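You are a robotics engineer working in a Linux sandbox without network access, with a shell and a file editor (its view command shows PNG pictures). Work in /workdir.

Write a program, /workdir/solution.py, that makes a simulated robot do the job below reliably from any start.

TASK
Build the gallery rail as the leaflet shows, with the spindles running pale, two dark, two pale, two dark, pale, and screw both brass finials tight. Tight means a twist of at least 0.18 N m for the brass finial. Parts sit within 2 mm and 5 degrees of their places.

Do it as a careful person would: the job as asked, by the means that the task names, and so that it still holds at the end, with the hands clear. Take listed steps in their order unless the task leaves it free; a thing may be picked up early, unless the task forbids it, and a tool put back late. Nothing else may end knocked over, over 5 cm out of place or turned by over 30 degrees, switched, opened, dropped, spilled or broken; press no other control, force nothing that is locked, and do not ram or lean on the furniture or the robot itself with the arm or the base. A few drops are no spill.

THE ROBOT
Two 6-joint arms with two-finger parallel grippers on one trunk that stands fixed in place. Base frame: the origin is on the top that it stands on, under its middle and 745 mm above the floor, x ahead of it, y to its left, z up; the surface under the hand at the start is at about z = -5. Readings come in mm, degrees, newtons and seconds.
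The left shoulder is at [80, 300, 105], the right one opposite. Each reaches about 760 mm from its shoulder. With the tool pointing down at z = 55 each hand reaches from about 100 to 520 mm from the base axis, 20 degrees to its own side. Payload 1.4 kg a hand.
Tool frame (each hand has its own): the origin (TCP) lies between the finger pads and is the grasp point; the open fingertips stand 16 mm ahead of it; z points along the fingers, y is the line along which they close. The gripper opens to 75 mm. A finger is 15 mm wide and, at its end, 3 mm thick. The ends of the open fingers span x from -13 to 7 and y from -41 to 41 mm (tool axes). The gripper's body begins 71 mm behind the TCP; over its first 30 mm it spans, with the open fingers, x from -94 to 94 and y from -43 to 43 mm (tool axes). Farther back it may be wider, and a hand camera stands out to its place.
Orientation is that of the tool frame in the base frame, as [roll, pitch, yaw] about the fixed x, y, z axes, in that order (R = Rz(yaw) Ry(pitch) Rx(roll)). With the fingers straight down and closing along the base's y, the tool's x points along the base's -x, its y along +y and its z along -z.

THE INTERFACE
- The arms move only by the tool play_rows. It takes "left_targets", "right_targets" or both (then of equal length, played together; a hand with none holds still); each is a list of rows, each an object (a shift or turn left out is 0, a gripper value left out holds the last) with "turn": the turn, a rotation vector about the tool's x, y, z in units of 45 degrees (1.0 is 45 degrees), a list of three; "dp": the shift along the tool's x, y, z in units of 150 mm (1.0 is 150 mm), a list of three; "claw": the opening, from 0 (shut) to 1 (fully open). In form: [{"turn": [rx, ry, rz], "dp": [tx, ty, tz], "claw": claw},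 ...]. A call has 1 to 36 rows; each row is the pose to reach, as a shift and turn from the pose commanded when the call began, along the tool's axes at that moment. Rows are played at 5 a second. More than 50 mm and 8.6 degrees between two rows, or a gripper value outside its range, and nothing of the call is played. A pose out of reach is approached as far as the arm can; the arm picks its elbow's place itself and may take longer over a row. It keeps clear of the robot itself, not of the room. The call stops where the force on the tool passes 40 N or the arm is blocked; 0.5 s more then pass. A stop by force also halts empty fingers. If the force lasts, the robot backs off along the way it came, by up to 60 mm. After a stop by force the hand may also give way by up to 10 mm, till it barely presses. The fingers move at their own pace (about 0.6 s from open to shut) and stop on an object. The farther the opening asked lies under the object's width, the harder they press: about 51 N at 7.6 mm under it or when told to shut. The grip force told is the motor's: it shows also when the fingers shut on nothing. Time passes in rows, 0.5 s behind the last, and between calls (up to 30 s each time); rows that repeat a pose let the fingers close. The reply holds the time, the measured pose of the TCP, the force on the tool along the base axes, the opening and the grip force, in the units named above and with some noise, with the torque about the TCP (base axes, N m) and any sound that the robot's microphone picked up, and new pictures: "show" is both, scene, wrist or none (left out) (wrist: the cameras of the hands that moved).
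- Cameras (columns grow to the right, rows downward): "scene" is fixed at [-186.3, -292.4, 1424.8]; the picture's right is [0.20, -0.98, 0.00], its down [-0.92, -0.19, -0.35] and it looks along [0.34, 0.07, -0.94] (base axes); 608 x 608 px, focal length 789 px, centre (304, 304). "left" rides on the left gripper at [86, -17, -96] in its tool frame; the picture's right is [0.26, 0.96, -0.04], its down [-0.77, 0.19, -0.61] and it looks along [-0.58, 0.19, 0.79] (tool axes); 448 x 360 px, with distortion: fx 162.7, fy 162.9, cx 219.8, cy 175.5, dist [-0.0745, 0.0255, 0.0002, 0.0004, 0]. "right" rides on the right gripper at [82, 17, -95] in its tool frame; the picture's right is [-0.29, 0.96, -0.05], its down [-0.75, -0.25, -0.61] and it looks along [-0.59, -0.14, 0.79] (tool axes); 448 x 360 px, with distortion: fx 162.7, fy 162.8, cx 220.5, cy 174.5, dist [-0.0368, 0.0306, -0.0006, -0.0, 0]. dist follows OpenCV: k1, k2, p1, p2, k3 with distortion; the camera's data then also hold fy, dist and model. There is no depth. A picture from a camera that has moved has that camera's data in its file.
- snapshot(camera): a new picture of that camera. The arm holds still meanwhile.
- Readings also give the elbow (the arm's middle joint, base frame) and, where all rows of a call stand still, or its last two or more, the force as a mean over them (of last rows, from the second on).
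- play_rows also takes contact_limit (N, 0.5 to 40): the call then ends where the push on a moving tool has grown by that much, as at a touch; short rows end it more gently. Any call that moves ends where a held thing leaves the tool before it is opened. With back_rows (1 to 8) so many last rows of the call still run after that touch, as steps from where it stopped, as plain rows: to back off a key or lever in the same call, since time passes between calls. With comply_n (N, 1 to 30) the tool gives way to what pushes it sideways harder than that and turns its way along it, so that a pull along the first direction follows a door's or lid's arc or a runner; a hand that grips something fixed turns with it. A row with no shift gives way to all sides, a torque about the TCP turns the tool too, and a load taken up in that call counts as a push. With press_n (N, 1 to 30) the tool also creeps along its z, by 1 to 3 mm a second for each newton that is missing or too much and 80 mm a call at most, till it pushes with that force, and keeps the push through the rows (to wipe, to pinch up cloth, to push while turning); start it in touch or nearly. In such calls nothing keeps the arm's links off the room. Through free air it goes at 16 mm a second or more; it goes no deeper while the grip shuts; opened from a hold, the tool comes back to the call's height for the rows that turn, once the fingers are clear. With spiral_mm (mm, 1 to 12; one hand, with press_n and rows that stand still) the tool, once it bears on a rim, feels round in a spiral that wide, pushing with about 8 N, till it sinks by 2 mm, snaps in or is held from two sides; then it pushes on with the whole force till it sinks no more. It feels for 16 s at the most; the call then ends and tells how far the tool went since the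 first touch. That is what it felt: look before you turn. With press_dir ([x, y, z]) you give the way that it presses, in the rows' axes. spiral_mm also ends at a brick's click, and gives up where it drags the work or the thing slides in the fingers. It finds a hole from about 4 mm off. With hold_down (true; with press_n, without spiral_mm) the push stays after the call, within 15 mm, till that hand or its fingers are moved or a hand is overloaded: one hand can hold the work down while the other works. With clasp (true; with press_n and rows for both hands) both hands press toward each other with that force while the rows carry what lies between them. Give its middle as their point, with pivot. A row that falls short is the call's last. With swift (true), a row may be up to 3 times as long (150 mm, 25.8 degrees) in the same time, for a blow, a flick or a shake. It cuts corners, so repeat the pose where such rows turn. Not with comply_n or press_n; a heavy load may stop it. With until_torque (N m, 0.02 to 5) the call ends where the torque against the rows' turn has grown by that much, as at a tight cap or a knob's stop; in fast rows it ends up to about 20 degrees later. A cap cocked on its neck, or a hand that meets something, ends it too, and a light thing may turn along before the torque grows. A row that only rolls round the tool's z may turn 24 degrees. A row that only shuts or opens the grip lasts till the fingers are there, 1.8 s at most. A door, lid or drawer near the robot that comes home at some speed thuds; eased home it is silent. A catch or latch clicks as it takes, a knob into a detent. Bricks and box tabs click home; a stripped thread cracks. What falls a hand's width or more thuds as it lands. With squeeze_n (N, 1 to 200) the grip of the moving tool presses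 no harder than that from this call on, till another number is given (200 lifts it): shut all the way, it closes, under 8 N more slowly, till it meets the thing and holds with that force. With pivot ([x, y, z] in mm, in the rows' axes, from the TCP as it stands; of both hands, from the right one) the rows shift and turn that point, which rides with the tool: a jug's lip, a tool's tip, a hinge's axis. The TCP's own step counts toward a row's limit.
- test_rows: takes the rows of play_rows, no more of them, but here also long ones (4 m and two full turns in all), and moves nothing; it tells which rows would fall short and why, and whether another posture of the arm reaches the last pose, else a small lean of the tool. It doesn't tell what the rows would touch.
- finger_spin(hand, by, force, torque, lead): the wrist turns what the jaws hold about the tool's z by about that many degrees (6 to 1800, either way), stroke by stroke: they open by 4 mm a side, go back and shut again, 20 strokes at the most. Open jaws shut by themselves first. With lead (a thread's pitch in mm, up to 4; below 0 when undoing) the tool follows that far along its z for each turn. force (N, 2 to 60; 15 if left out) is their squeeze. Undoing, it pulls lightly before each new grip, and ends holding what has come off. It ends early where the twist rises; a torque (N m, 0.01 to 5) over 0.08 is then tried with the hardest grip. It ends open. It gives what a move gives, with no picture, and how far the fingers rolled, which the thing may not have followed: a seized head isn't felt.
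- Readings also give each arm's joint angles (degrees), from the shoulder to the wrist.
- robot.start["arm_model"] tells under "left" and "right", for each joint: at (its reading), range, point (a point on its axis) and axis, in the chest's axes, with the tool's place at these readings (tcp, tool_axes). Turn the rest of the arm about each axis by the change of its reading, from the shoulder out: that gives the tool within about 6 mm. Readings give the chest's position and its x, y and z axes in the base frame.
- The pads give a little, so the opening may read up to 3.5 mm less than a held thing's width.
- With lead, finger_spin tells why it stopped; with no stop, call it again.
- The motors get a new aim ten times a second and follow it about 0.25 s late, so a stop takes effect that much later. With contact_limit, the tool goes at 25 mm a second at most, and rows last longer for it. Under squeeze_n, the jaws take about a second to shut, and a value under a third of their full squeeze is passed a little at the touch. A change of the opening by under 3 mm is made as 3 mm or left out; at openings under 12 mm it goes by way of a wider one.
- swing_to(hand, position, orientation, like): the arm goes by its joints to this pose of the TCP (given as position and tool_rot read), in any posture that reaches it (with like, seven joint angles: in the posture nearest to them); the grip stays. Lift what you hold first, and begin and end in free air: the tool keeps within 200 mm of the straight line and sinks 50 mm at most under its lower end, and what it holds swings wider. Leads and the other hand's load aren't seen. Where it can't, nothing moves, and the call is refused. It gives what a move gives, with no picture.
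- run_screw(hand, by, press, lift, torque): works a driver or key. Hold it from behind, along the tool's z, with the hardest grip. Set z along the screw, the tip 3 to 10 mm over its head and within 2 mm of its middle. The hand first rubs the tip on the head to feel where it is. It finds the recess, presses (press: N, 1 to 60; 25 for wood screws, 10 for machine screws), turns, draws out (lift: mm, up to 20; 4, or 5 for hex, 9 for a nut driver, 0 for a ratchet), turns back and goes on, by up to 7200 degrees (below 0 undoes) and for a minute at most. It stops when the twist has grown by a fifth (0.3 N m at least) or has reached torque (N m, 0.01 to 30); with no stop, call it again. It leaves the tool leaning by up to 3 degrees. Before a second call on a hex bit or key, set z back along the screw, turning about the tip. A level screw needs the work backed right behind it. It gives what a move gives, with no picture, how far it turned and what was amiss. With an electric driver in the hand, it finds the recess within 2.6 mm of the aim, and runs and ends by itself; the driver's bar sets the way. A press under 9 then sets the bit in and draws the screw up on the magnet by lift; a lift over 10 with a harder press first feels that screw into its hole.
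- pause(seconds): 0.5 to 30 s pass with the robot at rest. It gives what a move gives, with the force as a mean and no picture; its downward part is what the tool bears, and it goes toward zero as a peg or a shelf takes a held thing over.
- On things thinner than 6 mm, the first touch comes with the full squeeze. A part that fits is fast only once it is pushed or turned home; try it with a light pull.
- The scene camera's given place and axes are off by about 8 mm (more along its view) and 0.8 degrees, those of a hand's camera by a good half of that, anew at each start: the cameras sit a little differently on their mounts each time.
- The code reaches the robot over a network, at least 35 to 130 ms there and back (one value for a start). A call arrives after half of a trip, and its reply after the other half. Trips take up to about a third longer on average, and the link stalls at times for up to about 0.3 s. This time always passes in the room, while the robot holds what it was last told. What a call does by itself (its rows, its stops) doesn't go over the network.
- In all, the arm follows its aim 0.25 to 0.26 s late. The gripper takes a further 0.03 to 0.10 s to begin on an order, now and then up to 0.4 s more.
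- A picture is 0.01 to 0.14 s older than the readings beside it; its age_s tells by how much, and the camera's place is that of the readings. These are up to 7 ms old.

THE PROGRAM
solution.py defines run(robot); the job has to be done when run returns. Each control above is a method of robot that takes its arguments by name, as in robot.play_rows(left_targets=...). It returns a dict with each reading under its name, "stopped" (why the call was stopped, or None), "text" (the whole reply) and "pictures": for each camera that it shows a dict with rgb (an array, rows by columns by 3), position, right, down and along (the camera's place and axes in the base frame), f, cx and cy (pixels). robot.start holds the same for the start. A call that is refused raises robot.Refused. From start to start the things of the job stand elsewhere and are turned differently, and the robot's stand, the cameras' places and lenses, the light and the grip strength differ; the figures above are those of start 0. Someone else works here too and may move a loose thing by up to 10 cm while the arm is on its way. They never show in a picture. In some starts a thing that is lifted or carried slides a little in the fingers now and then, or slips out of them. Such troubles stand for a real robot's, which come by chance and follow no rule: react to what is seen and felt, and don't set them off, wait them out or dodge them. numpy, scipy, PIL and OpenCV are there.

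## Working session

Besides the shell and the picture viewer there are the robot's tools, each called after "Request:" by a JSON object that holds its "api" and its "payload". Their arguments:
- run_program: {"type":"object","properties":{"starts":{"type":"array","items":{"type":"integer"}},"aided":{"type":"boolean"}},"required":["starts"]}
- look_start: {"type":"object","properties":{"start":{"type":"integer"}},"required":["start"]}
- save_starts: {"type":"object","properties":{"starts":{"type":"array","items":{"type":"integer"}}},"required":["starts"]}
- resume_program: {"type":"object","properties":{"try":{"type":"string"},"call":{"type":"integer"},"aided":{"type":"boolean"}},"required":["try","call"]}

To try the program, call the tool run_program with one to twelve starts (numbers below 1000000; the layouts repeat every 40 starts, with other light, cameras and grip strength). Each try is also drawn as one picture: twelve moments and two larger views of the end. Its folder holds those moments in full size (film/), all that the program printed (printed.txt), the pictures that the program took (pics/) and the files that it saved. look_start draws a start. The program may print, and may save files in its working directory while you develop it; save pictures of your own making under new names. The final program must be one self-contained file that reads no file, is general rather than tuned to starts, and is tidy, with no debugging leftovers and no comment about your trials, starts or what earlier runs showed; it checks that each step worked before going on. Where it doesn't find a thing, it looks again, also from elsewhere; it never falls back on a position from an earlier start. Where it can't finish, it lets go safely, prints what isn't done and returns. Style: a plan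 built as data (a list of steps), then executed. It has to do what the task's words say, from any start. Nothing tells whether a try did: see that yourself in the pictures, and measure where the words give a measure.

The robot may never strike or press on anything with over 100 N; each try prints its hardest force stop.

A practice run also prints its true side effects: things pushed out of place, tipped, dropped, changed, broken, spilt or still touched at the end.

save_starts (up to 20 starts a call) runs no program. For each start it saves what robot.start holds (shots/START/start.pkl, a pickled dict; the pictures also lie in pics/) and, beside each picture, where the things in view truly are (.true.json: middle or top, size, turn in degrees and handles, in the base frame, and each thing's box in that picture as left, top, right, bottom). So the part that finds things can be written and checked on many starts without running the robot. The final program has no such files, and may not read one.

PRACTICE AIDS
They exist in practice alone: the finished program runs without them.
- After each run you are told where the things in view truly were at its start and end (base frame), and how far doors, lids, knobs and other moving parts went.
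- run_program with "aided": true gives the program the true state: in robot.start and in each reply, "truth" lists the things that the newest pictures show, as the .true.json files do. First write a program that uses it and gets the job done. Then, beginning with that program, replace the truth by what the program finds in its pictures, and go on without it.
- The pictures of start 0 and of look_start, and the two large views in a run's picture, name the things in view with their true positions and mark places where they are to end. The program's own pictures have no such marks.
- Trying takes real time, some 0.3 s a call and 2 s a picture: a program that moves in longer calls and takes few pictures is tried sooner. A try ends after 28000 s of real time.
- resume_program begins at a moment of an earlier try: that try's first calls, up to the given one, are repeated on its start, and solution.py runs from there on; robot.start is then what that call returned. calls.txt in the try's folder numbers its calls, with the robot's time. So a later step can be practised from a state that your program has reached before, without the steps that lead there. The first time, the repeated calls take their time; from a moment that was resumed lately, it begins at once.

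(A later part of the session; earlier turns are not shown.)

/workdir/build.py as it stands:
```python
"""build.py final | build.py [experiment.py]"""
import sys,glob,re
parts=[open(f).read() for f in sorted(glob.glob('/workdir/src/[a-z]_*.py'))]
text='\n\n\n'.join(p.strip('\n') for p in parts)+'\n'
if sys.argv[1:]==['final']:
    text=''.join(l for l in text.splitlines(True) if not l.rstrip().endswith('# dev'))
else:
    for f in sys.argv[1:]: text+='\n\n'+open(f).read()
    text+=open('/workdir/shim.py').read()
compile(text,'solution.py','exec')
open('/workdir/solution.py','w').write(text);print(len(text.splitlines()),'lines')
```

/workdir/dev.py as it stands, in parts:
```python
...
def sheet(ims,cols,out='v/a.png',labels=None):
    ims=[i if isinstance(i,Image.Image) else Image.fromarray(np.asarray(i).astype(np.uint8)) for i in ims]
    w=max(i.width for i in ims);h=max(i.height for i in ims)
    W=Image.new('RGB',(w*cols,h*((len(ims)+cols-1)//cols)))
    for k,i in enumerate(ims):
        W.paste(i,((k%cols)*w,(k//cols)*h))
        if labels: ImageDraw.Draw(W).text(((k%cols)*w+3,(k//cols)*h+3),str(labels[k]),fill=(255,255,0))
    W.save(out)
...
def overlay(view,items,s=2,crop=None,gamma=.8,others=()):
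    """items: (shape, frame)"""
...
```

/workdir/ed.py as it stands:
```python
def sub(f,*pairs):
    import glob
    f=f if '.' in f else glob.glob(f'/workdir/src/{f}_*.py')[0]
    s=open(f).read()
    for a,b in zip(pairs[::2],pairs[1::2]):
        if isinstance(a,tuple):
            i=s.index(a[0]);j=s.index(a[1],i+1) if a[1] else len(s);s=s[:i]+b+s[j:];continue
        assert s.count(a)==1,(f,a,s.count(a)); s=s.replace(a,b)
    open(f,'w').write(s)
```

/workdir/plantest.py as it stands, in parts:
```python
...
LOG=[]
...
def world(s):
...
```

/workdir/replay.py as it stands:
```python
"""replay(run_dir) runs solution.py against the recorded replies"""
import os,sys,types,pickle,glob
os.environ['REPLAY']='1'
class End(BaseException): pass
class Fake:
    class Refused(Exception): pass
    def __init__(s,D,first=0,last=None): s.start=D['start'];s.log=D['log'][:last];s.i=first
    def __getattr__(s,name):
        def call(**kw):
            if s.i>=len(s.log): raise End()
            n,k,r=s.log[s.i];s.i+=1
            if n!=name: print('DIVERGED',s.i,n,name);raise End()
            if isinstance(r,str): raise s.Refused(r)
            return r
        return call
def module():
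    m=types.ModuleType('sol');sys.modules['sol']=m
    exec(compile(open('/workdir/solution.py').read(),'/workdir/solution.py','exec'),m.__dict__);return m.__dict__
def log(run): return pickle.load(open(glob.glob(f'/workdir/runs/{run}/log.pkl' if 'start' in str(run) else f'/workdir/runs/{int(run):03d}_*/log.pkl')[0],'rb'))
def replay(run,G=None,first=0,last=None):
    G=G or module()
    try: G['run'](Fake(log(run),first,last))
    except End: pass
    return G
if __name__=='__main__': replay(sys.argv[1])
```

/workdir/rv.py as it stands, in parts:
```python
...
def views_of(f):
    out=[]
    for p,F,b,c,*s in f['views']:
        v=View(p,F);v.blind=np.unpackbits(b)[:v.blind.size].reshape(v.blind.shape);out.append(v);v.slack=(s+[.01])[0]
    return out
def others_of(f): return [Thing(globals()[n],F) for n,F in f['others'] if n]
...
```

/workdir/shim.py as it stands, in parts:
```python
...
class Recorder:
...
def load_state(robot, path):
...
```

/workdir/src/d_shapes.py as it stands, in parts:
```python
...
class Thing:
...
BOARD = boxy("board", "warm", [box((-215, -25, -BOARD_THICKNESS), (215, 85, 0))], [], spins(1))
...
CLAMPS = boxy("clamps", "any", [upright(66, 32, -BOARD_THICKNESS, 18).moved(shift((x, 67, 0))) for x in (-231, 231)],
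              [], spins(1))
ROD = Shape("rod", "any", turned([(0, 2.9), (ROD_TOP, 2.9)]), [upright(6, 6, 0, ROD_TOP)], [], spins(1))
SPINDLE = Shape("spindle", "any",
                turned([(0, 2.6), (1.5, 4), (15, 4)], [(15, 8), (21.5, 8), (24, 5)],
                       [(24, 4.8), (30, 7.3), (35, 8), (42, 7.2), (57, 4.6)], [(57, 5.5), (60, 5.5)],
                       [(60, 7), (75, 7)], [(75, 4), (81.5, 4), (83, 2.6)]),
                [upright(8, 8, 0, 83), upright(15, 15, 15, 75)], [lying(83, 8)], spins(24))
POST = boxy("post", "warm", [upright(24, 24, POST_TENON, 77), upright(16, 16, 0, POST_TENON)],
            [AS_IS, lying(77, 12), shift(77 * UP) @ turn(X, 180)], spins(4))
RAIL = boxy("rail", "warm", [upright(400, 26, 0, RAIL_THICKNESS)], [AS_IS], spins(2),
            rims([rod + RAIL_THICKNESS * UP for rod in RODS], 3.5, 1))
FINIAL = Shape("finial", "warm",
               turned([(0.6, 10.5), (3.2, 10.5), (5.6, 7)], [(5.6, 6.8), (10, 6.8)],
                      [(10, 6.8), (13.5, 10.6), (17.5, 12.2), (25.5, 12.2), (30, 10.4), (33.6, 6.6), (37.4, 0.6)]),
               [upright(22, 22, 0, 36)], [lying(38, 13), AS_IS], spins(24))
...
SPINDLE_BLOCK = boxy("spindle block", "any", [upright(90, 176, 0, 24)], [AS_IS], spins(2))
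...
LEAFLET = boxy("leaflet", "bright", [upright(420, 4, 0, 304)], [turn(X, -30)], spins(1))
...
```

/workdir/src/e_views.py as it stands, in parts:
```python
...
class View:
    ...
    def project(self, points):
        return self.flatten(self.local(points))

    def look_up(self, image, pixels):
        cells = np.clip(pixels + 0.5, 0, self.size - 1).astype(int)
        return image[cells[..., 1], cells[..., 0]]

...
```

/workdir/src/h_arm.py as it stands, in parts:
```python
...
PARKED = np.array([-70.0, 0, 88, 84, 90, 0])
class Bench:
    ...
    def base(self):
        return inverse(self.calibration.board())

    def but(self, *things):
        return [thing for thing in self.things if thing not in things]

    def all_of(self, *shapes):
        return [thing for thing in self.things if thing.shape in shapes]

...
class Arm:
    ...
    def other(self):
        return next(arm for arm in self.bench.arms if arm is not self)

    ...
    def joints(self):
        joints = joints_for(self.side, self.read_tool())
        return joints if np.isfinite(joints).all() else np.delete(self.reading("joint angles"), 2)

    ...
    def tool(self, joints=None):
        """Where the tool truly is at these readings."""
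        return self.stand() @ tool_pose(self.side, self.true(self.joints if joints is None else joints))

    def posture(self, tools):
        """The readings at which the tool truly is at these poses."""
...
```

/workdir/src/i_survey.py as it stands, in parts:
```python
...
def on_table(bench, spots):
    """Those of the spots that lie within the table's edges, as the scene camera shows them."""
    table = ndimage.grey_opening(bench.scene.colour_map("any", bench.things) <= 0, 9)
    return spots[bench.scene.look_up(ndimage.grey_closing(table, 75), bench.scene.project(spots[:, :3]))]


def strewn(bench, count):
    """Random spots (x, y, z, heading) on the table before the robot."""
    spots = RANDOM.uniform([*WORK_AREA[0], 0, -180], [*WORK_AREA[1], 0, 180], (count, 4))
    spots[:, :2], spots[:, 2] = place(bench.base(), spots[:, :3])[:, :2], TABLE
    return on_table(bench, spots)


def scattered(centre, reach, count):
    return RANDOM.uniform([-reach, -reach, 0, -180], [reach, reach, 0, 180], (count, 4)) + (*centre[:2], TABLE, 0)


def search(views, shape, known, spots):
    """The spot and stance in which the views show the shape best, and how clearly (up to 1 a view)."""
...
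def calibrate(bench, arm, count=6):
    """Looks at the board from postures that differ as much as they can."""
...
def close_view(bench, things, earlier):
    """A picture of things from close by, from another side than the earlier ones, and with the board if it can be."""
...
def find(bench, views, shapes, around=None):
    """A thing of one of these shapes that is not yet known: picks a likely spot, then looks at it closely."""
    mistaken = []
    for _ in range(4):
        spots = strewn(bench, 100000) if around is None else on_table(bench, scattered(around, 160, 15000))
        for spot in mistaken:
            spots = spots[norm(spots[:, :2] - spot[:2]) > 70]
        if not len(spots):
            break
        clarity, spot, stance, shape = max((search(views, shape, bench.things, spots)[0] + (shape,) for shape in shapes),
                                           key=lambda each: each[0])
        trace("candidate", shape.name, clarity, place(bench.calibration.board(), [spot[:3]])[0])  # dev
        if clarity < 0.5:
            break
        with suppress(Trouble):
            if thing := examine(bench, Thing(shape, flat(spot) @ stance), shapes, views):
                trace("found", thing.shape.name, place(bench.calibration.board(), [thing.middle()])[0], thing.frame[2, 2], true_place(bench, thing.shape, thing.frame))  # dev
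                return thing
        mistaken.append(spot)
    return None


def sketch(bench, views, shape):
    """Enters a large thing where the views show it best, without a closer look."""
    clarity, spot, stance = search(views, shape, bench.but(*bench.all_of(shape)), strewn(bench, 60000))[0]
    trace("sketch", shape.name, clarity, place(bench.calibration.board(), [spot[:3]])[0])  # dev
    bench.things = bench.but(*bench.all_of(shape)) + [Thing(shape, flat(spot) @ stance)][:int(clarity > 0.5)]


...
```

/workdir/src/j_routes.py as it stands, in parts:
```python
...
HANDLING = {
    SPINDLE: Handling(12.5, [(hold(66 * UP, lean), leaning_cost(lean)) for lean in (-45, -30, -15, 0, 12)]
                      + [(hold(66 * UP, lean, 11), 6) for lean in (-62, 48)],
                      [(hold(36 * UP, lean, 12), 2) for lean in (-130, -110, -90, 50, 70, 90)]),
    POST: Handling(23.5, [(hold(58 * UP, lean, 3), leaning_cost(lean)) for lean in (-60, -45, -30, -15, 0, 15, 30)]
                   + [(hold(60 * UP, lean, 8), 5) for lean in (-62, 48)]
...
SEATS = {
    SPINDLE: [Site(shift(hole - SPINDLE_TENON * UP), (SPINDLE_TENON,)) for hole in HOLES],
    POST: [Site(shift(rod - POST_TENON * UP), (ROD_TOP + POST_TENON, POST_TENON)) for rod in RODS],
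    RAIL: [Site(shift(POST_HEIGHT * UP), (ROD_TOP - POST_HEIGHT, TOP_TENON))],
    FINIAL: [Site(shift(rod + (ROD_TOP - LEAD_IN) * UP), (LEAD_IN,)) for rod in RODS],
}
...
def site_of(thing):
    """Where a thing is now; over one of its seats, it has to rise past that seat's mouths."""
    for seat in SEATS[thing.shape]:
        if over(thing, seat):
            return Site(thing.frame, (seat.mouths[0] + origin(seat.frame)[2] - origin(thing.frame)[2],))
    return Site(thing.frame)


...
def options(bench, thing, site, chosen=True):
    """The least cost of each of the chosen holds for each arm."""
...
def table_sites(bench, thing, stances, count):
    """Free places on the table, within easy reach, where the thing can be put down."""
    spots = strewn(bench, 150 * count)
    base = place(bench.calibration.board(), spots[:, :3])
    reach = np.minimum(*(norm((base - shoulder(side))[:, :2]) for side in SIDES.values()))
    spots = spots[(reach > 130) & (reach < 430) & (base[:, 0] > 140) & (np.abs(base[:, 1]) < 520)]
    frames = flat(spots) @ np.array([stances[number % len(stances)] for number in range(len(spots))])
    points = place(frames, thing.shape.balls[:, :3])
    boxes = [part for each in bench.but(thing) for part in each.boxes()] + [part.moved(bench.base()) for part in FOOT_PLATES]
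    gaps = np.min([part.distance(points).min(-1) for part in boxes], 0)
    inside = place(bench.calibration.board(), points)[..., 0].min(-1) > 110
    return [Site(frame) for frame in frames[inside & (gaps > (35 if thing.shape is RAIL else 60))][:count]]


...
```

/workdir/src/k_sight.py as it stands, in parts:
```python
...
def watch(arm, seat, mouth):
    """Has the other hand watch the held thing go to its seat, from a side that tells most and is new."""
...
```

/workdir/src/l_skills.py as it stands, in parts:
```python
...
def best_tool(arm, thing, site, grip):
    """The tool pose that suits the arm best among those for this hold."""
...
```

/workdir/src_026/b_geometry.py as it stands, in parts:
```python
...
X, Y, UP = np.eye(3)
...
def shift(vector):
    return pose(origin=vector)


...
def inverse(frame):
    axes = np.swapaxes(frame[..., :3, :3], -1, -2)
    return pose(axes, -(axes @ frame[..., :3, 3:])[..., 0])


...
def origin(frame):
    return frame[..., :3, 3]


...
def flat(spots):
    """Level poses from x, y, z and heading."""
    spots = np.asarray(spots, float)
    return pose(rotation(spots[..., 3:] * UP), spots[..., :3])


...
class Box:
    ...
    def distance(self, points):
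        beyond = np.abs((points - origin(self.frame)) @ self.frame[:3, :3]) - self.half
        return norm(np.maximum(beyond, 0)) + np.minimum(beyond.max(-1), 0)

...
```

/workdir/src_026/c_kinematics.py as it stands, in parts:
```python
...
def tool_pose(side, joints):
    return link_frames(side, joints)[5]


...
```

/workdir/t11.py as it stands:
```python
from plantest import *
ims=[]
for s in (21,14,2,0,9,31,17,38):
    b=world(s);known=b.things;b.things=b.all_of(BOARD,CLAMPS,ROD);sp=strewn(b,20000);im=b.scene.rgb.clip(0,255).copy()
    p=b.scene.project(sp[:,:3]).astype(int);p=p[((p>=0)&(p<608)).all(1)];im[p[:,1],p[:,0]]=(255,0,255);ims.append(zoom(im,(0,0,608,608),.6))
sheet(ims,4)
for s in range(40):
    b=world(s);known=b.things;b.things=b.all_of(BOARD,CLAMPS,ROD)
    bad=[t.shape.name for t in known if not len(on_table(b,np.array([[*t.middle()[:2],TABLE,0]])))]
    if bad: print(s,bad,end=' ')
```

View /workdir/v/a.png

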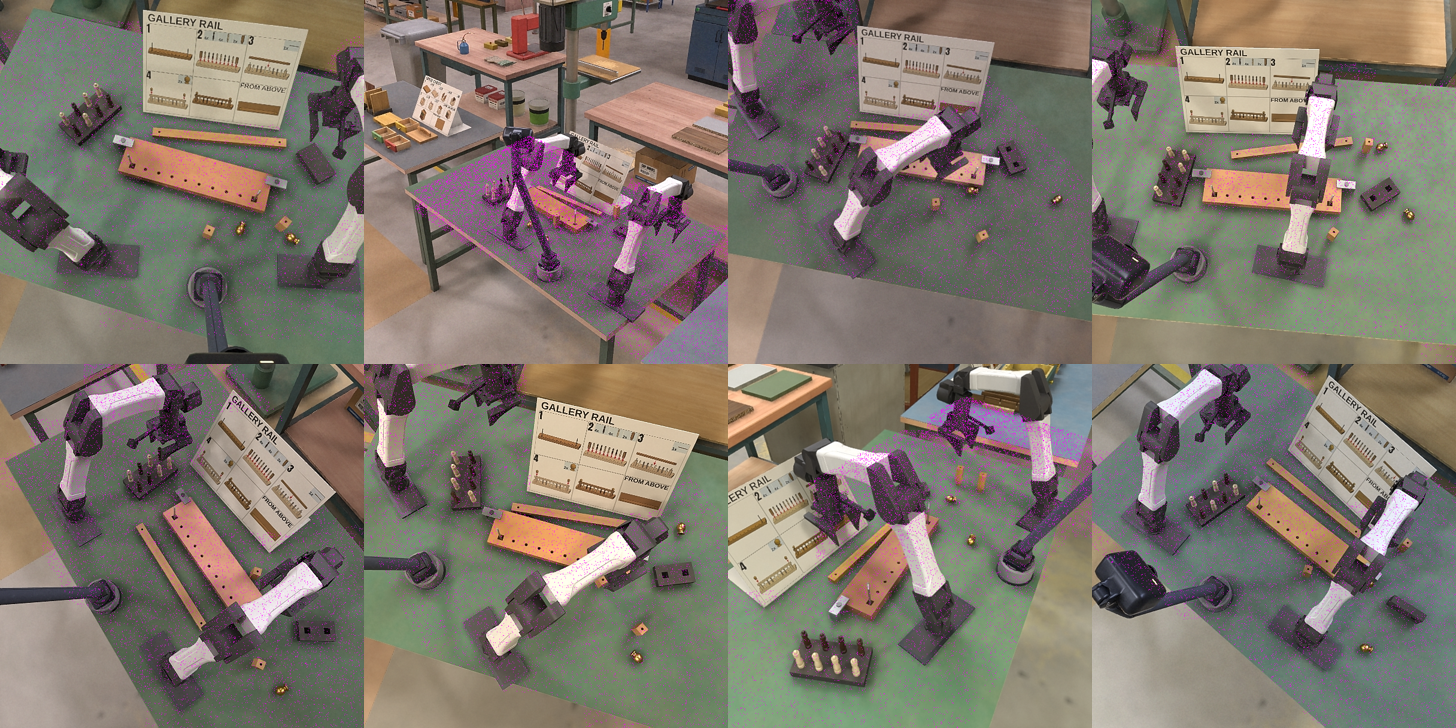

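```bash
cd /workdir && python - <<'E'
from ed import sub
sub('i','''    return on_table(bench, spots)
''','''    return spots
''','''spots = strewn(bench, 100000) if around is None else on_table(bench, scattered(around, 160, 15000))''','''spots = on_table(bench, strewn(bench, 100000) if around is None else scattered(around, 160, 15000))''',
'''    clarity, spot, stance = search(views, shape, bench.but(*bench.all_of(shape)), strewn(bench, 60000))[0]''','''    spots = strewn(bench, 60000) if shape is LEAFLET else on_table(bench, strewn(bench, 60000))
    clarity, spot, stance = search(views, shape, bench.but(*bench.all_of(shape)), spots)[0]''',
'on the table before the robot','at the table\'s height before the robot')
sub('j','spots = strewn(bench, 150 * count)','spots = on_table(bench, strewn(bench, 150 * count))')
sub('t11.py','''b.things=b.all_of(BOARD,CLAMPS,ROD)
    bad''','''b.things=b.all_of(BOARD,CLAMPS,ROD,LEAFLET)
    bad''')
E
python t11.py; python build.py; cat > t12.py <<'E'
from plantest import *
import sol
def travel(s,goal,opening=None,alone=True):
    T=tool_pose(s.side,goal);s.bench.reply=dict(s.bench.reply);s.bench.reply[s.name+'_position']=origin(T);s.bench.reply[s.name+'_tool_rot']=Rotation.from_matrix(T[:3,:3]).as_euler('xyz',True);s.watched=None
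    if opening: s.bench.reply[s.name+'_gripper_width']=opening
Arm.travel=travel;Arm.look=lambda s:types.SimpleNamespace(eye=origin(s.tool()@s.field.frame))
for s in map(int,sys.argv[1:]):
    b=world(s);t0=time.time();o=[]
    for a in b.arms: a.travel(PARKED)
    v=close_view(b,b.all_of(SPINDLE_BLOCK),[]);calibrate(b,b.arms[0],1)
    for shape in (POST,SPINDLE,RAIL,FINIAL):
        for t,seat in zip(b.all_of(shape),SEATS[shape]):
            if shape is not SPINDLE:
                c=options(b,t,seat)+np.minimum(options(b,t,site_of(t)),20);a,h=np.unravel_index(c.argmin(),c.shape);a=b.arms[a];g=HANDLING[shape].holds[h]
                a.other.travel(PARKED);T=best_tool(a,t,seat,g);a.travel(a.posture(shift(seat.rise*UP)@T),24);a.held=t;a.grip=inverse(g);b.things.remove(t);LOG.clear()
                watch(a,T@a.grip,seat.mouths[0]);o.append(f'{shape.name[0]}{h} '+(f'{LOG[-1][1]} {LOG[-1][2].round().astype(int)}' if LOG else 'NONE'));a.held=None;b.things.append(t)
            t.frame=seat.frame
    print(s,' | '.join(o),round(time.time()-t0))
E
python t12.py 0 1 2 3 5 7 9 14 16 21 31
```

```text
10 ['rail'] 2262 lines
0 p3 152 [-197 -157   47] | p3 186 [-167   95   71] | r2 638 [ -44 -111   93] | f0 435 [-171   59   49] | f2 143 [-182  -42   54] 3
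1 p3 103 [-140  -88   64] | p17 4 [109 -93  19] | r2 539 [-81 -79 101] | f0 287 [-191   11   92] 2
2 p3 285 [-140   60   71] | p2 32 [-173  211   64] | r1 776 [-71 174  49] | f2 258 [-165  244   86] | f1 33 [-286  132   96] 2
3 p0 444 [-133   88   50] | p2 36 [-203  220  102] | r0 772 [-67 182  74] | f1 361 [ 17  82 141] | f5 47 [-166  144   65] 3
5 p3 244 [-103  -88   93] | r2 769 [ -33 -145   56] | f0 398 [-32  39 156] | f2 65 [-352  -51   96] 3
7 p2 186 [-94 -76  67] | p3 230 [-188  -68   47] | r1 663 [ -66 -146   77] | f2 137 [-146   14  107] | f2 205 [-174  141   61] 3
9 p2 154 [ -98 -171   36] | p3 309 [-196   44   43] | r1 614 [ -39 -111   90] | f0 347 [-160  -34   61] | f0 148 [-224   -5   66] 3
14 p3 48 [ 208 -112   46] | p2 419 [ 110 -150   31] | r2 893 [  41 -114   96] | f2 44 [308 225 105] | f0 668 [155 -22  51] 4
16 p2 383 [ -90 -114   63] | p3 76 [-204  -89   59] | r2 844 [-47 -73 118] | f2 309 [-117   73  124] | f6 67 [-350  139  108] 3
21 p3 338 [194 -41  31] | p3 204 [-178 -101   50] | r1 305 [ -60 -113   89] | f2 274 [203 136  73] | f2 224 [-162   40  176] 4
31 p3 184 [-138  127   74] | p2 70 [-227  188   57] | r2 685 [-98 138  41] | f5 498 [-134   76   45] | f2 123 [-231  -22   63] 2
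```

```bash
cd /workdir && python - <<'E'
from ed import sub
sub('i','''    return spots[bench.scene.look_up(ndimage.grey_closing(table, 75), bench.scene.project(spots[:, :3]))]''','''    shown = bench.scene.look_up(ndimage.grey_closing(table, 75), bench.scene.project(spots[:, :3]))
    return spots[shown | (BOARD.bounds.distance(spots[:, :3]) < 170)]''','''that lie within the table's edges, as the scene camera shows them''','''that lie around the board or within the table's edges, as the scene camera shows them''')
E
python build.py
```

```text
2263 lines
```

Request:
{"api": "run_program", "payload": {"starts": [21,14,3,7], "aided": true}}

```text
start 21: the program ran to its end; ended at 1042 s after 545 calls; force stops 0; side effects: none; picture: runs/028_start21/film.png
truly, at the start (base frame, mm): ash spindle middle [516.0, 380.0, 46.0], turned 106.0 degrees; walnut spindle middle [483.0, 342.0, 46.0], turned 35.0 degrees; walnut spindle middle [416.0, 399.0, 46.0], turned 175.0 degrees; ash spindle middle [450.0, 370.0, 46.0], turned 76.0 degrees; ash spindle middle [549.0, 352.0, 46.0], turned 82.0 degrees; walnut spindle middle [482.0, 409.0, 46.0], turned -68.0 degrees; walnut spindle middle [517.0, 313.0, 46.0], turned 54.0 degrees; ash spindle middle [449.0, 437.0, 46.0], turned 147.0 degrees; gallery post middle [141.0, 3.0, 34.0], turned 160.0 degrees; gallery post middle [175.0, -195.0, 34.0], turned 52.0 degrees; top rail middle [435.0, -19.0, 4.0], turned -92.0 degrees; brass finial middle [144.0, -228.0, 9.0], turned -122.0 degrees; brass finial middle [162.0, -87.0, 9.0], turned -26.0 degrees; post block middle [368.0, -303.0, 8.0], turned 32.0 degrees; spindle block middle [483.0, 375.0, 8.0], turned -130.0 degrees; gallery rail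 leaflet middle [589.0, 0.0, 128.0], turned -95.0 degrees
truly, at the end (base frame, mm): ash spindle middle [280.0, 34.0, 50.0], turned -16.0 degrees; walnut spindle middle [298.0, 112.0, 50.0], turned -42.0 degrees; walnut spindle middle [262.0, -44.0, 50.0], turned 49.0 degrees; ash spindle middle [289.0, 73.0, 50.0], turned -7.0 degrees; ash spindle middle [254.0, -83.0, 50.0], turned -24.0 degrees; walnut spindle middle [271.0, -5.0, 50.0], turned -156.0 degrees; walnut spindle middle [307.0, 151.0, 50.0], turned -10.0 degrees; ash spindle middle [316.0, 190.0, 50.0], turned 8.0 degrees; gallery post middle [325.0, 229.0, 45.0], turned -102.0 degrees; gallery post middle [245.0, -122.0, 45.0], turned -14.0 degrees; top rail middle [285.0, 53.0, 92.0], turned -103.0 degrees; brass finial middle [245.0, -122.0, 117.0], turned -164.0 degrees; brass finial middle [325.0, 229.0, 117.0], turned -122.0 degrees; post block middle [368.0, -303.0, 8.0], turned 32.0 degrees; spindle block middle [482.0, 375.0, 8.0], turned -131.0 degrees
The gallery rail is built and both finials are tight.

start 14: the program ran to its end; ended at 1132 s after 647 calls; force stops 0; side effects: none; picture: runs/028_start14/film.png
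truly, at the start (base frame, mm): ash spindle middle [201.0, 612.0, 47.0], turned -59.0 degrees; walnut spindle middle [328.0, 549.0, 47.0], turned -56.0 degrees; walnut spindle middle [240.0, 558.0, 47.0], turned 129.0 degrees; ash spindle middle [196.0, 562.0, 47.0], turned 87.0 degrees; ash spindle middle [284.0, 553.0, 47.0], turned -176.0 degrees; walnut spindle middle [333.0, 599.0, 47.0], turned 61.0 degrees; walnut spindle middle [289.0, 603.0, 47.0], turned 18.0 degrees; ash spindle middle [245.0, 607.0, 47.0], turned -53.0 degrees; gallery post middle [255.0, 187.0, 35.0], turned -113.0 degrees; gallery post middle [502.0, 24.0, 35.0], turned 168.0 degrees; top rail middle [458.0, 292.0, 4.0], turned -86.0 degrees; brass finial middle [177.0, 287.0, 9.0], turned 28.0 degrees; brass finial middle [146.0, 152.0, 9.0], turned 44.0 degrees; gallery rail leaflet middle [610.0, 262.0, 129.0], turned -93.0 degrees; post block middle [435.0, -85.0, 8.0], turned -90.0 degrees; spindle block middle [264.0, 580.0, 8.0], turned -96.0 degrees
truly, at the end (base frame, mm): walnut spindle middle [320.0, 359.0, 51.0], turned -87.0 degrees; walnut spindle middle [314.0, 239.0, 51.0], turned -2.0 degrees; ash spindle middle [316.0, 279.0, 51.0], turned -50.0 degrees; ash spindle middle [318.0, 319.0, 51.0], turned 143.0 degrees; walnut spindle middle [322.0, 399.0, 51.0], turned 34.0 degrees; walnut spindle middle [312.0, 200.0, 51.0], turned -110.0 degrees; ash spindle middle [310.0, 160.0, 51.0], turned -109.0 degrees; gallery post middle [308.0, 120.0, 46.0], turned -93.0 degrees; top rail middle [317.0, 300.0, 92.0], turned -93.0 degrees; brass finial middle [308.0, 120.0, 117.0], turned -109.0 degrees; brass finial middle [327.0, 479.0, 117.0], turned -110.0 degrees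; spindle block middle [264.0, 580.0, 8.0], turned -96.0 degrees; long divider middle [318.0, -857.0, 25.0], turned -3.0 degrees; short divider middle [315.0, -907.0, 25.0], turned -3.0 degrees
Trying to put the left finial on its rod: the finial does not show where it was put.
Trying to put the right finial on its rod: the finial slipped out of the fingers.
The gallery rail is built and both finials are tight.

start 3: the program ran to its end; ended at 523 s after 240 calls; force stops 0; side effects: none; picture: runs/028_start3/film.png
truly, at the start (base frame, mm): ash spindle middle [277.0, 22.0, 49.0], turned 2.0 degrees; walnut spindle middle [245.0, -8.0, 49.0], turned 44.0 degrees; walnut spindle middle [179.0, 0.0, 49.0], turned 133.0 degrees; ash spindle middle [213.0, -37.0, 49.0], turned -65.0 degrees; ash spindle middle [180.0, -67.0, 49.0], turned -25.0 degrees; walnut spindle middle [244.0, 59.0, 49.0], turned -134.0 degrees; walnut spindle middle [211.0, 29.0, 49.0], turned 25.0 degrees; ash spindle middle [146.0, -30.0, 49.0], turned 137.0 degrees; gallery post middle [583.0, -653.0, 37.0], turned -81.0 degrees; gallery post middle [469.0, -619.0, 37.0], turned 15.0 degrees; top rail middle [546.0, -179.0, 7.0], turned -55.0 degrees; brass finial middle [330.0, -303.0, 12.0], turned -89.0 degrees; brass finial middle [334.0, -536.0, 12.0], turned 144.0 degrees; gallery rail leaflet middle [687.0, -112.0, 131.0], turned -52.0 degrees; spindle block middle [212.0, -4.0, 11.0], turned -47.0 degrees; post block middle [725.0, -465.0, 29.0], turned -108.0 degrees
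truly, at the end (base frame, mm): ash spindle middle [277.0, 22.0, 49.0], turned 2.0 degrees; walnut spindle middle [245.0, -8.0, 49.0], turned 44.0 degrees; walnut spindle middle [179.0, 0.0, 49.0], turned 133.0 degrees; ash spindle middle [213.0, -37.0, 49.0], turned -65.0 degrees; ash spindle middle [180.0, -67.0, 49.0], turned -25.0 degrees; walnut spindle middle [244.0, 59.0, 49.0], turned -134.0 degrees; walnut spindle middle [211.0, 29.0, 49.0], turned 25.0 degrees; ash spindle middle [146.0, -30.0, 49.0], turned 137.0 degrees; gallery post middle [583.0, -653.0, 37.0], turned -81.0 degrees; gallery post middle [469.0, -619.0, 37.0], turned 15.0 degrees; top rail middle [546.0, -179.0, 7.0], turned -55.0 degrees; brass finial middle [330.0, -303.0, 12.0], turned -89.0 degrees; brass finial middle [334.0, -536.0, 12.0], turned 144.0 degrees
Trying to find the parts: a post is still missing.
Trying to find the parts: a post is still missing.
Trying to find the parts: a post is still missing.
Trying to find the parts: a post is still missing.
Trying to find the parts: a post is still missing.
Trying to find the parts: a post is still missing.
Trying to find the parts: a post is still missing.
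Not done: find the parts; tell the pale spindles from the dark ones; lay the finials within reach; set the left post on its rod; set the right post on its rod; stand a pale spindle in hole 1; stand a dark spindle in hole 2; stand a dark spindle in hole 3; stand a pale spindle in hole 4; stand a pale spindle in hole 5; stand a dark spindle in hole 6; stand a dark spindle in hole 7; stand a pale spindle in hole 8; check the row; lay the top rail on; put the left finial on its rod; put the right finial on its rod; screw the left finial tight; screw the right finial tight; take the hands clear.

start 7: the program ran to its end; ended at 1694 s after 1006 calls; force stops 0; side effects: none; picture: runs/028_start7/film.png
truly, at the start (base frame, mm): ash spindle middle [446.0, 205.0, 46.0], turned 117.0 degrees; walnut spindle middle [490.0, 201.0, 46.0], turned 167.0 degrees; walnut spindle middle [359.0, 214.0, 46.0], turned 174.0 degrees; ash spindle middle [407.0, 260.0, 46.0], turned 5.0 degrees; ash spindle middle [451.0, 255.0, 46.0], turned -13.0 degrees; walnut spindle middle [364.0, 264.0, 46.0], turned 75.0 degrees; walnut spindle middle [403.0, 210.0, 46.0], turned 141.0 degrees; ash spindle middle [495.0, 251.0, 46.0], turned 71.0 degrees; gallery post middle [460.0, -487.0, 8.0], turned 128.0 degrees; gallery post middle [231.0, -380.0, 34.0], turned -146.0 degrees; top rail middle [473.0, -124.0, 4.0], turned -95.0 degrees; brass finial middle [109.0, -465.0, 9.0], turned 120.0 degrees; brass finial middle [216.0, -243.0, 9.0], turned -53.0 degrees; spindle block middle [427.0, 233.0, 8.0], turned -96.0 degrees; post block middle [374.0, -439.0, 8.0], turned -101.0 degrees; gallery rail leaflet middle [622.0, -212.0, 128.0], turned -95.0 degrees
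truly, at the end (base frame, mm): ash spindle middle [279.0, -267.0, 50.0], turned 51.0 degrees; walnut spindle middle [308.0, -29.0, 50.0], turned 108.0 degrees; walnut spindle middle [289.0, -188.0, 50.0], turned 96.0 degrees; ash spindle middle [293.0, -148.0, 50.0], turned -70.0 degrees; ash spindle middle [298.0, -108.0, 50.0], turned -86.0 degrees; walnut spindle middle [303.0, -69.0, 50.0], turned 2.0 degrees; walnut spindle middle [284.0, -228.0, 50.0], turned 76.0 degrees; ash spindle middle [313.0, 11.0, 50.0], turned -18.0 degrees; gallery post middle [275.0, -307.0, 45.0], turned 173.0 degrees; gallery post middle [317.0, 51.0, 45.0], turned -97.0 degrees; top rail middle [295.0, -129.0, 92.0], turned -97.0 degrees; brass finial middle [274.0, -307.0, 117.0], turned 157.0 degrees; brass finial middle [317.0, 50.0, 117.0], turned -140.0 degrees; post block middle [374.0, -439.0, 8.0], turned -101.0 degrees; spindle block middle [426.0, 233.0, 8.0], turned -96.0 degrees
Trying to find the parts: a finial is still missing.
Trying to find the parts: a finial is still missing.
Trying to set the left post on its rod: the post does not show where it was put.
Trying to set the left post on its rod: the post is nowhere to be seen.
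Trying to set the right post on its rod: no arm can bring the post to its place.
Trying to put the left finial on its rod: the finial does not show where it was put.
Trying to put the right finial on its rod: the finial does not show where it was put.
Trying to put the right finial on its rod: the finial does not show where it was.
Trying to put the right finial on its rod: the finial does not show where it was put.
The gallery rail is built and both finials are tight.
```

```bash
cd /workdir; ./tr 028_start3 0 110 . 130 | head -30; echo; ./tr 028_start7 0 330 'candidate|found|STATE|route|REPLY|hunted|sketch|sight|seated|grip|PECK|PRESS' 140 | head -90
```

```text
16 board [402.26 -272.14 23. -51.4] 2.67
17 sketch leaflet 2.67 [603.73 -179.3 -2.4]
42 calibration [386.1 -251.93 28.96 -51.5] [6, 9]
42 sketch leaflet 8.21 [601.26 -165.8 0.9]
42 sketch post block 11.67 [713.81 -457.5 0.9]
42 STATE find the board
42 candidate rail 14.81 [534.44 -174.5 0.9]
45 candidate rail 9.67 [592.51 -256.5 1.0]
45 candidate rail 9.73 [512.82 -143.0 1.0]
49 found rail [543.31 -175.89 9.0] 1.0 T[4.1 0.2 -2.1]0
49 candidate spindle block 11.39 [199.43 -0.7 1.0]
53 found spindle block [198.95 -1.18 12.7] 1.0 T[10.3 8.5 -1.8]0
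53 candidate finial 13.97 [322.43 -298.4 0.7]
58 found finial [320. -296.6 13.5] 0.0 T[11.2 3.9 -1.5]90
58 candidate post 9.58 [461.58 -614.9 0.5]
58 candidate finial 8.98 [320.86 -530.6 0.5]
58 candidate finial 8.5 [577.96 -647.61 0.5]
58 candidate post 7.12 [707.27 -933.6 0.5]
78 STATE TROUBLE a post is still missing
78 candidate finial 5.0 [325.14 -534.79 0.9]
78 candidate post 4.36 [462.71 -616.3 0.9]
78 candidate post 3.61 [575.85 -650.9 0.9]
78 candidate finial 3.26 [661.91 152.1 0.9]
103 STATE TROUBLE a post is still missing
103 candidate finial 5.0 [328.95 -534.84 0.7]
103 candidate post 4.68 [463.6 -614.81 0.7]
103 candidate finial 3.55 [659.74 152.5 0.7]

17 sketch leaflet 2.55 [515.7 -208.06 -3.7]
42 sketch leaflet 7.04 [516.31 -201.6 -2.7]
42 sketch post block 6.62 [363.52 -438.6 -2.7]
42 STATE find the board
42 candidate rail 16.2 [463.18 -124.86 -2.7]
46 found rail [463.09 -124.76 5.0] 1.0 T[-2. 9.7 -1.1]0
46 candidate spindle block 10.47 [417.99 229.4 -2.9]
51 found spindle block [418.15 232.27 9.2] 1.0 T[-1.8 8.7 -1.2]0
51 candidate finial 12.96 [203.92 -242.8 -2.7]
56 found finial [205. -241.29 10.25] 0.0 T[0.3 11.1 -1.2]90
56 candidate post 11.11 [449.25 -487.4 -2.7]
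62 found post [446.16 -492.98 9.3] 0.0 T[-7.6 13. -1.3]90
62 candidate post 10.35 [219.35 -379.7 -2.6]
66 found post [219.02 -378.09 35.9] 1.0 T[0.4 12.1 -1.9]0
66 candidate finial 5.35 [278.66 -852.7 -2.6]
70 candidate finial 5.93 [385.61 -855.8 -2.6]
74 candidate finial 5.34 [231.92 -847.2 -2.6]
78 candidate finial 4.26 [613.81 -891.2 -2.6]
98 STATE TROUBLE a finial is still missing
98 candidate finial 3.09 [495.47 596. -2.3]
102 candidate finial 3.45 [425.58 607.2 -2.3]
106 candidate finial 4.1 [505.4 673.58 -2.35]
114 candidate finial 4.68 [269.4 -840.05 -2.4]
139 STATE TROUBLE a finial is still missing
139 candidate finial 3.33 [477.38 594.4 -2.3]
143 candidate finial 3.78 [588.74 664.4 -2.3]
147 candidate finial 3.0 [97.18 -462.92 -2.3]
152 found finial [99.2 -466.17 10.68] 0.0 T[-2.4 9.6 -1.7]90
152 STATE find the parts
157 STATE tell the pale spindles from the dark ones
157 STATE lay the finials within reach
157 route post 2.38 right 2 direct
160 sight post 63 0.81 [-0.26 0.0 0.3 -1.9 -2.2 -1.0]
162 sight post 135 0.81 [-0.17 0.2 -0.6 -0.3 -2.7 -2.1]
164 gripped 23.2 [-0.07 -0.19 0.0 -0.1 0.4 0.3] T[1.8 7.5 1.]0
179 PECK 0 -14.37 [1.5, 1.8, 0.8]
186 PRESS 12 1.0 [1.0, -1.4, 6.9]
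191 seated? post 88 0.72 5.41 [0.3 0.1 -1.1 0.5 -0.1 5.4] T[-1.9 10.4 -2.8]0
191 STATE TROUBLE the post does not show where it was put
196 seated? post 40 0.38 0.07 [-0.2 0.8 -0.7 -0.4 0.1 0.0] T[-1.9 10.4 -2.7]0
196 candidate post 0.0 [340.73 -39.14 -1.8]
211 candidate post 3.09 [180.76 -841.7 -1.7]
219 candidate post 3.44 [71.18 -819.2 -1.7]
225 candidate post 4.0 [19.34 -816.55 -1.7]
233 candidate post 3.56 [-57.87 -897.4 -1.7]
237 STATE TROUBLE the post is nowhere to be seen
242 seated? post 89 0.66 7.19 [0.1 0.2 0.7 -0.7 0.0 7.1] T[-1.9 10.5 -2.8]0
242 hunted post [-0.19 0.65 1.7] T[-1.3 10.5 -10.]0
242 route post 2.68 left 3 direct
244 sight post 35 0.65 [0.07 1.3 -2.8 -0.5 -1.9 -1.5]
246 sight post 86 0.76 [0.45 -0.0 0.8 -0.1 0.7 -3.2]
248 gripped 23.2 [0.26 -0.07 0.1 -0.8 0.2 -0.6] T[-2. 12.1 -5.]0
260 PECK 0 -17.46 [0.8, -0.9, 0.1]
267 PRESS 12 1.57 [0.5, -0.3, 0.3]
271 seated? post 78 0.73 -0.02 [-0.7 0.4 1.1 -0.5 -0.1 -0.0] T[-1.7 9.5 -2.6]0
271 STATE set the left post on its rod
271 STATE TROUBLE no arm can bring the post to its place
271 route post 30.99 right 26 [327.26 18.5 -16.]
274 sight post 74 0.89 [0.02 -0.0 -0.5 2.6 2.5 -0.4]
276 sight post 144 0.85 [-0.05 -0.2 0.3 3.2 0.1 -0.0]
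278 gripped 23.2 [0.36 0.17 -0.0 0.3 -0.3 -2.8] T[-1.6 10.2 -1.6]90
286 sight post 71 0.87 [0.54 0.6 -0.4 0.0 -2.8 -2.9]
286 route post 20.78 right 7 [-187.31 -94.6 -28.]
288 sight post 94 0.98 [0.39 -0.2 0.1 5.2 0.2 1.9]
290 sight post 195 0.98 [0.27 0.0 0.1 0.4 -1.0 0.2]
293 gripped 23.2 [-0.88 -0.22 -0.0 0.3 4.0 -0.7] T[-1.4 11.1 -0.5]90
302 sight post 82 0.87 [0.45 0.0 1.8 2.1 1.6 0.8]
302 route post 2.47 right 3 direct
304 sight post 66 0.9 [-0.2 -0.04 -1.22 -3. -0.4 -1.1]
306 sight post 143 0.93 [0.19 0.3 0.0 0.5 0.0 -0.0]
309 gripped 23.0 [0.05 0.08 0.0 0.0 0.0 0.0] T[0.8 10.3 -1.8]0
327 PECK 0 -15.64 [1.2, 0.4, 0.9]
```

```bash
cd /workdir && python - <<'E'
from dev import *
import glob
sheet([Image.open(sorted(glob.glob(f'runs/028_start{s}/pics/*scene.png'))[2]) for s in (3,7)],2)
E
```

```text
(no output)
```

View /workdir/v/a.png

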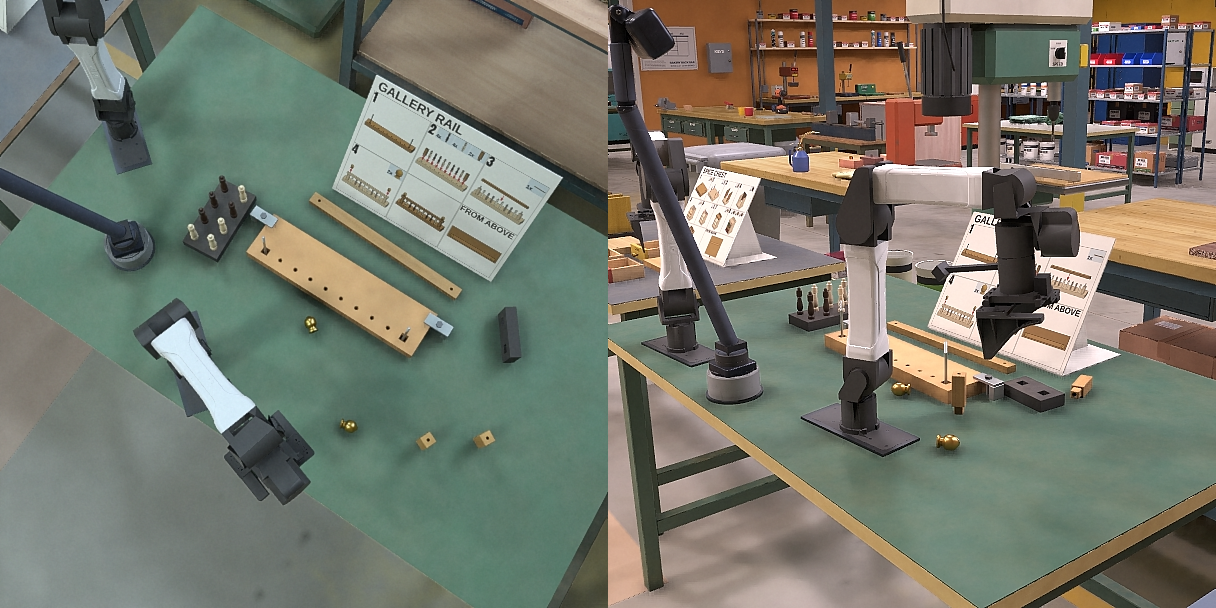

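```bash
cd /workdir && cat > st.py <<'E'
"""from st import *; b=state('028_start3',78)"""
from dev import *
import replay,types,sys,time
G=replay.module();globals().update({k:v for k,v in G.items() if k!='__name__'})
class Stop(Exception): pass
class R:
    start=None
    class Refused(Exception): pass
    def __getattr__(s,n):
        def f(**k): raise Stop(n)
        return f
def state(run,n):
    G['_REC']=Recorder(R());return load_state(G['_REC'],f'/workdir/runs/{run}/state_{n}.pkl')[0]
E
python - <<'E'
from st import *
import traceback
b=state('028_start3',78)
print([a.joints.round() for a in b.arms],[t.shape.name for t in b.things if t.shape is not SPINDLE])
try: close_view(b,[Thing(POST,b.base()@flat([462,-616,1,0]))],[])
except Exception: traceback.print_exc(limit=-2)
E
python rv.py 028_start7 191 242 3 50 POST 0; cp v/a.png v/b.png;python rv.py 028_start7 191 196 3 50 POST 1; python - <<'E'
from rv import *
ims=[]
for f in replay.log('028_start7')['fits']:
    if f['shape']=='POST' and f['call'] in (191,196,242,271) and f['reaches']==(3,2,2):
        for v in views_of(f): ims.append(overlay(v,[(POST,f['frame'])],3,(origin(f['frame'])+45*UP,55),others=others_of(f)))
sheet(ims,4)
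E
```

```text
[array([-70.,  -0.,  89.,  84.,  90.,   1.]), array([-70.,  -1.,  89.,  84.,  90.,   0.])] ['board', 'clamps', 'rod', 'rod', 'leaflet', 'post block', 'rail', 'spindle block', 'finial']Traceback (most recent call last):
  File "<stdin>", line 5, in <module>
  File "/workdir/solution.py", line 1313, in close_view
    raise Trouble("no hand gets a view of that spot")
sol.Trouble: no hand gets a view of that spot
```

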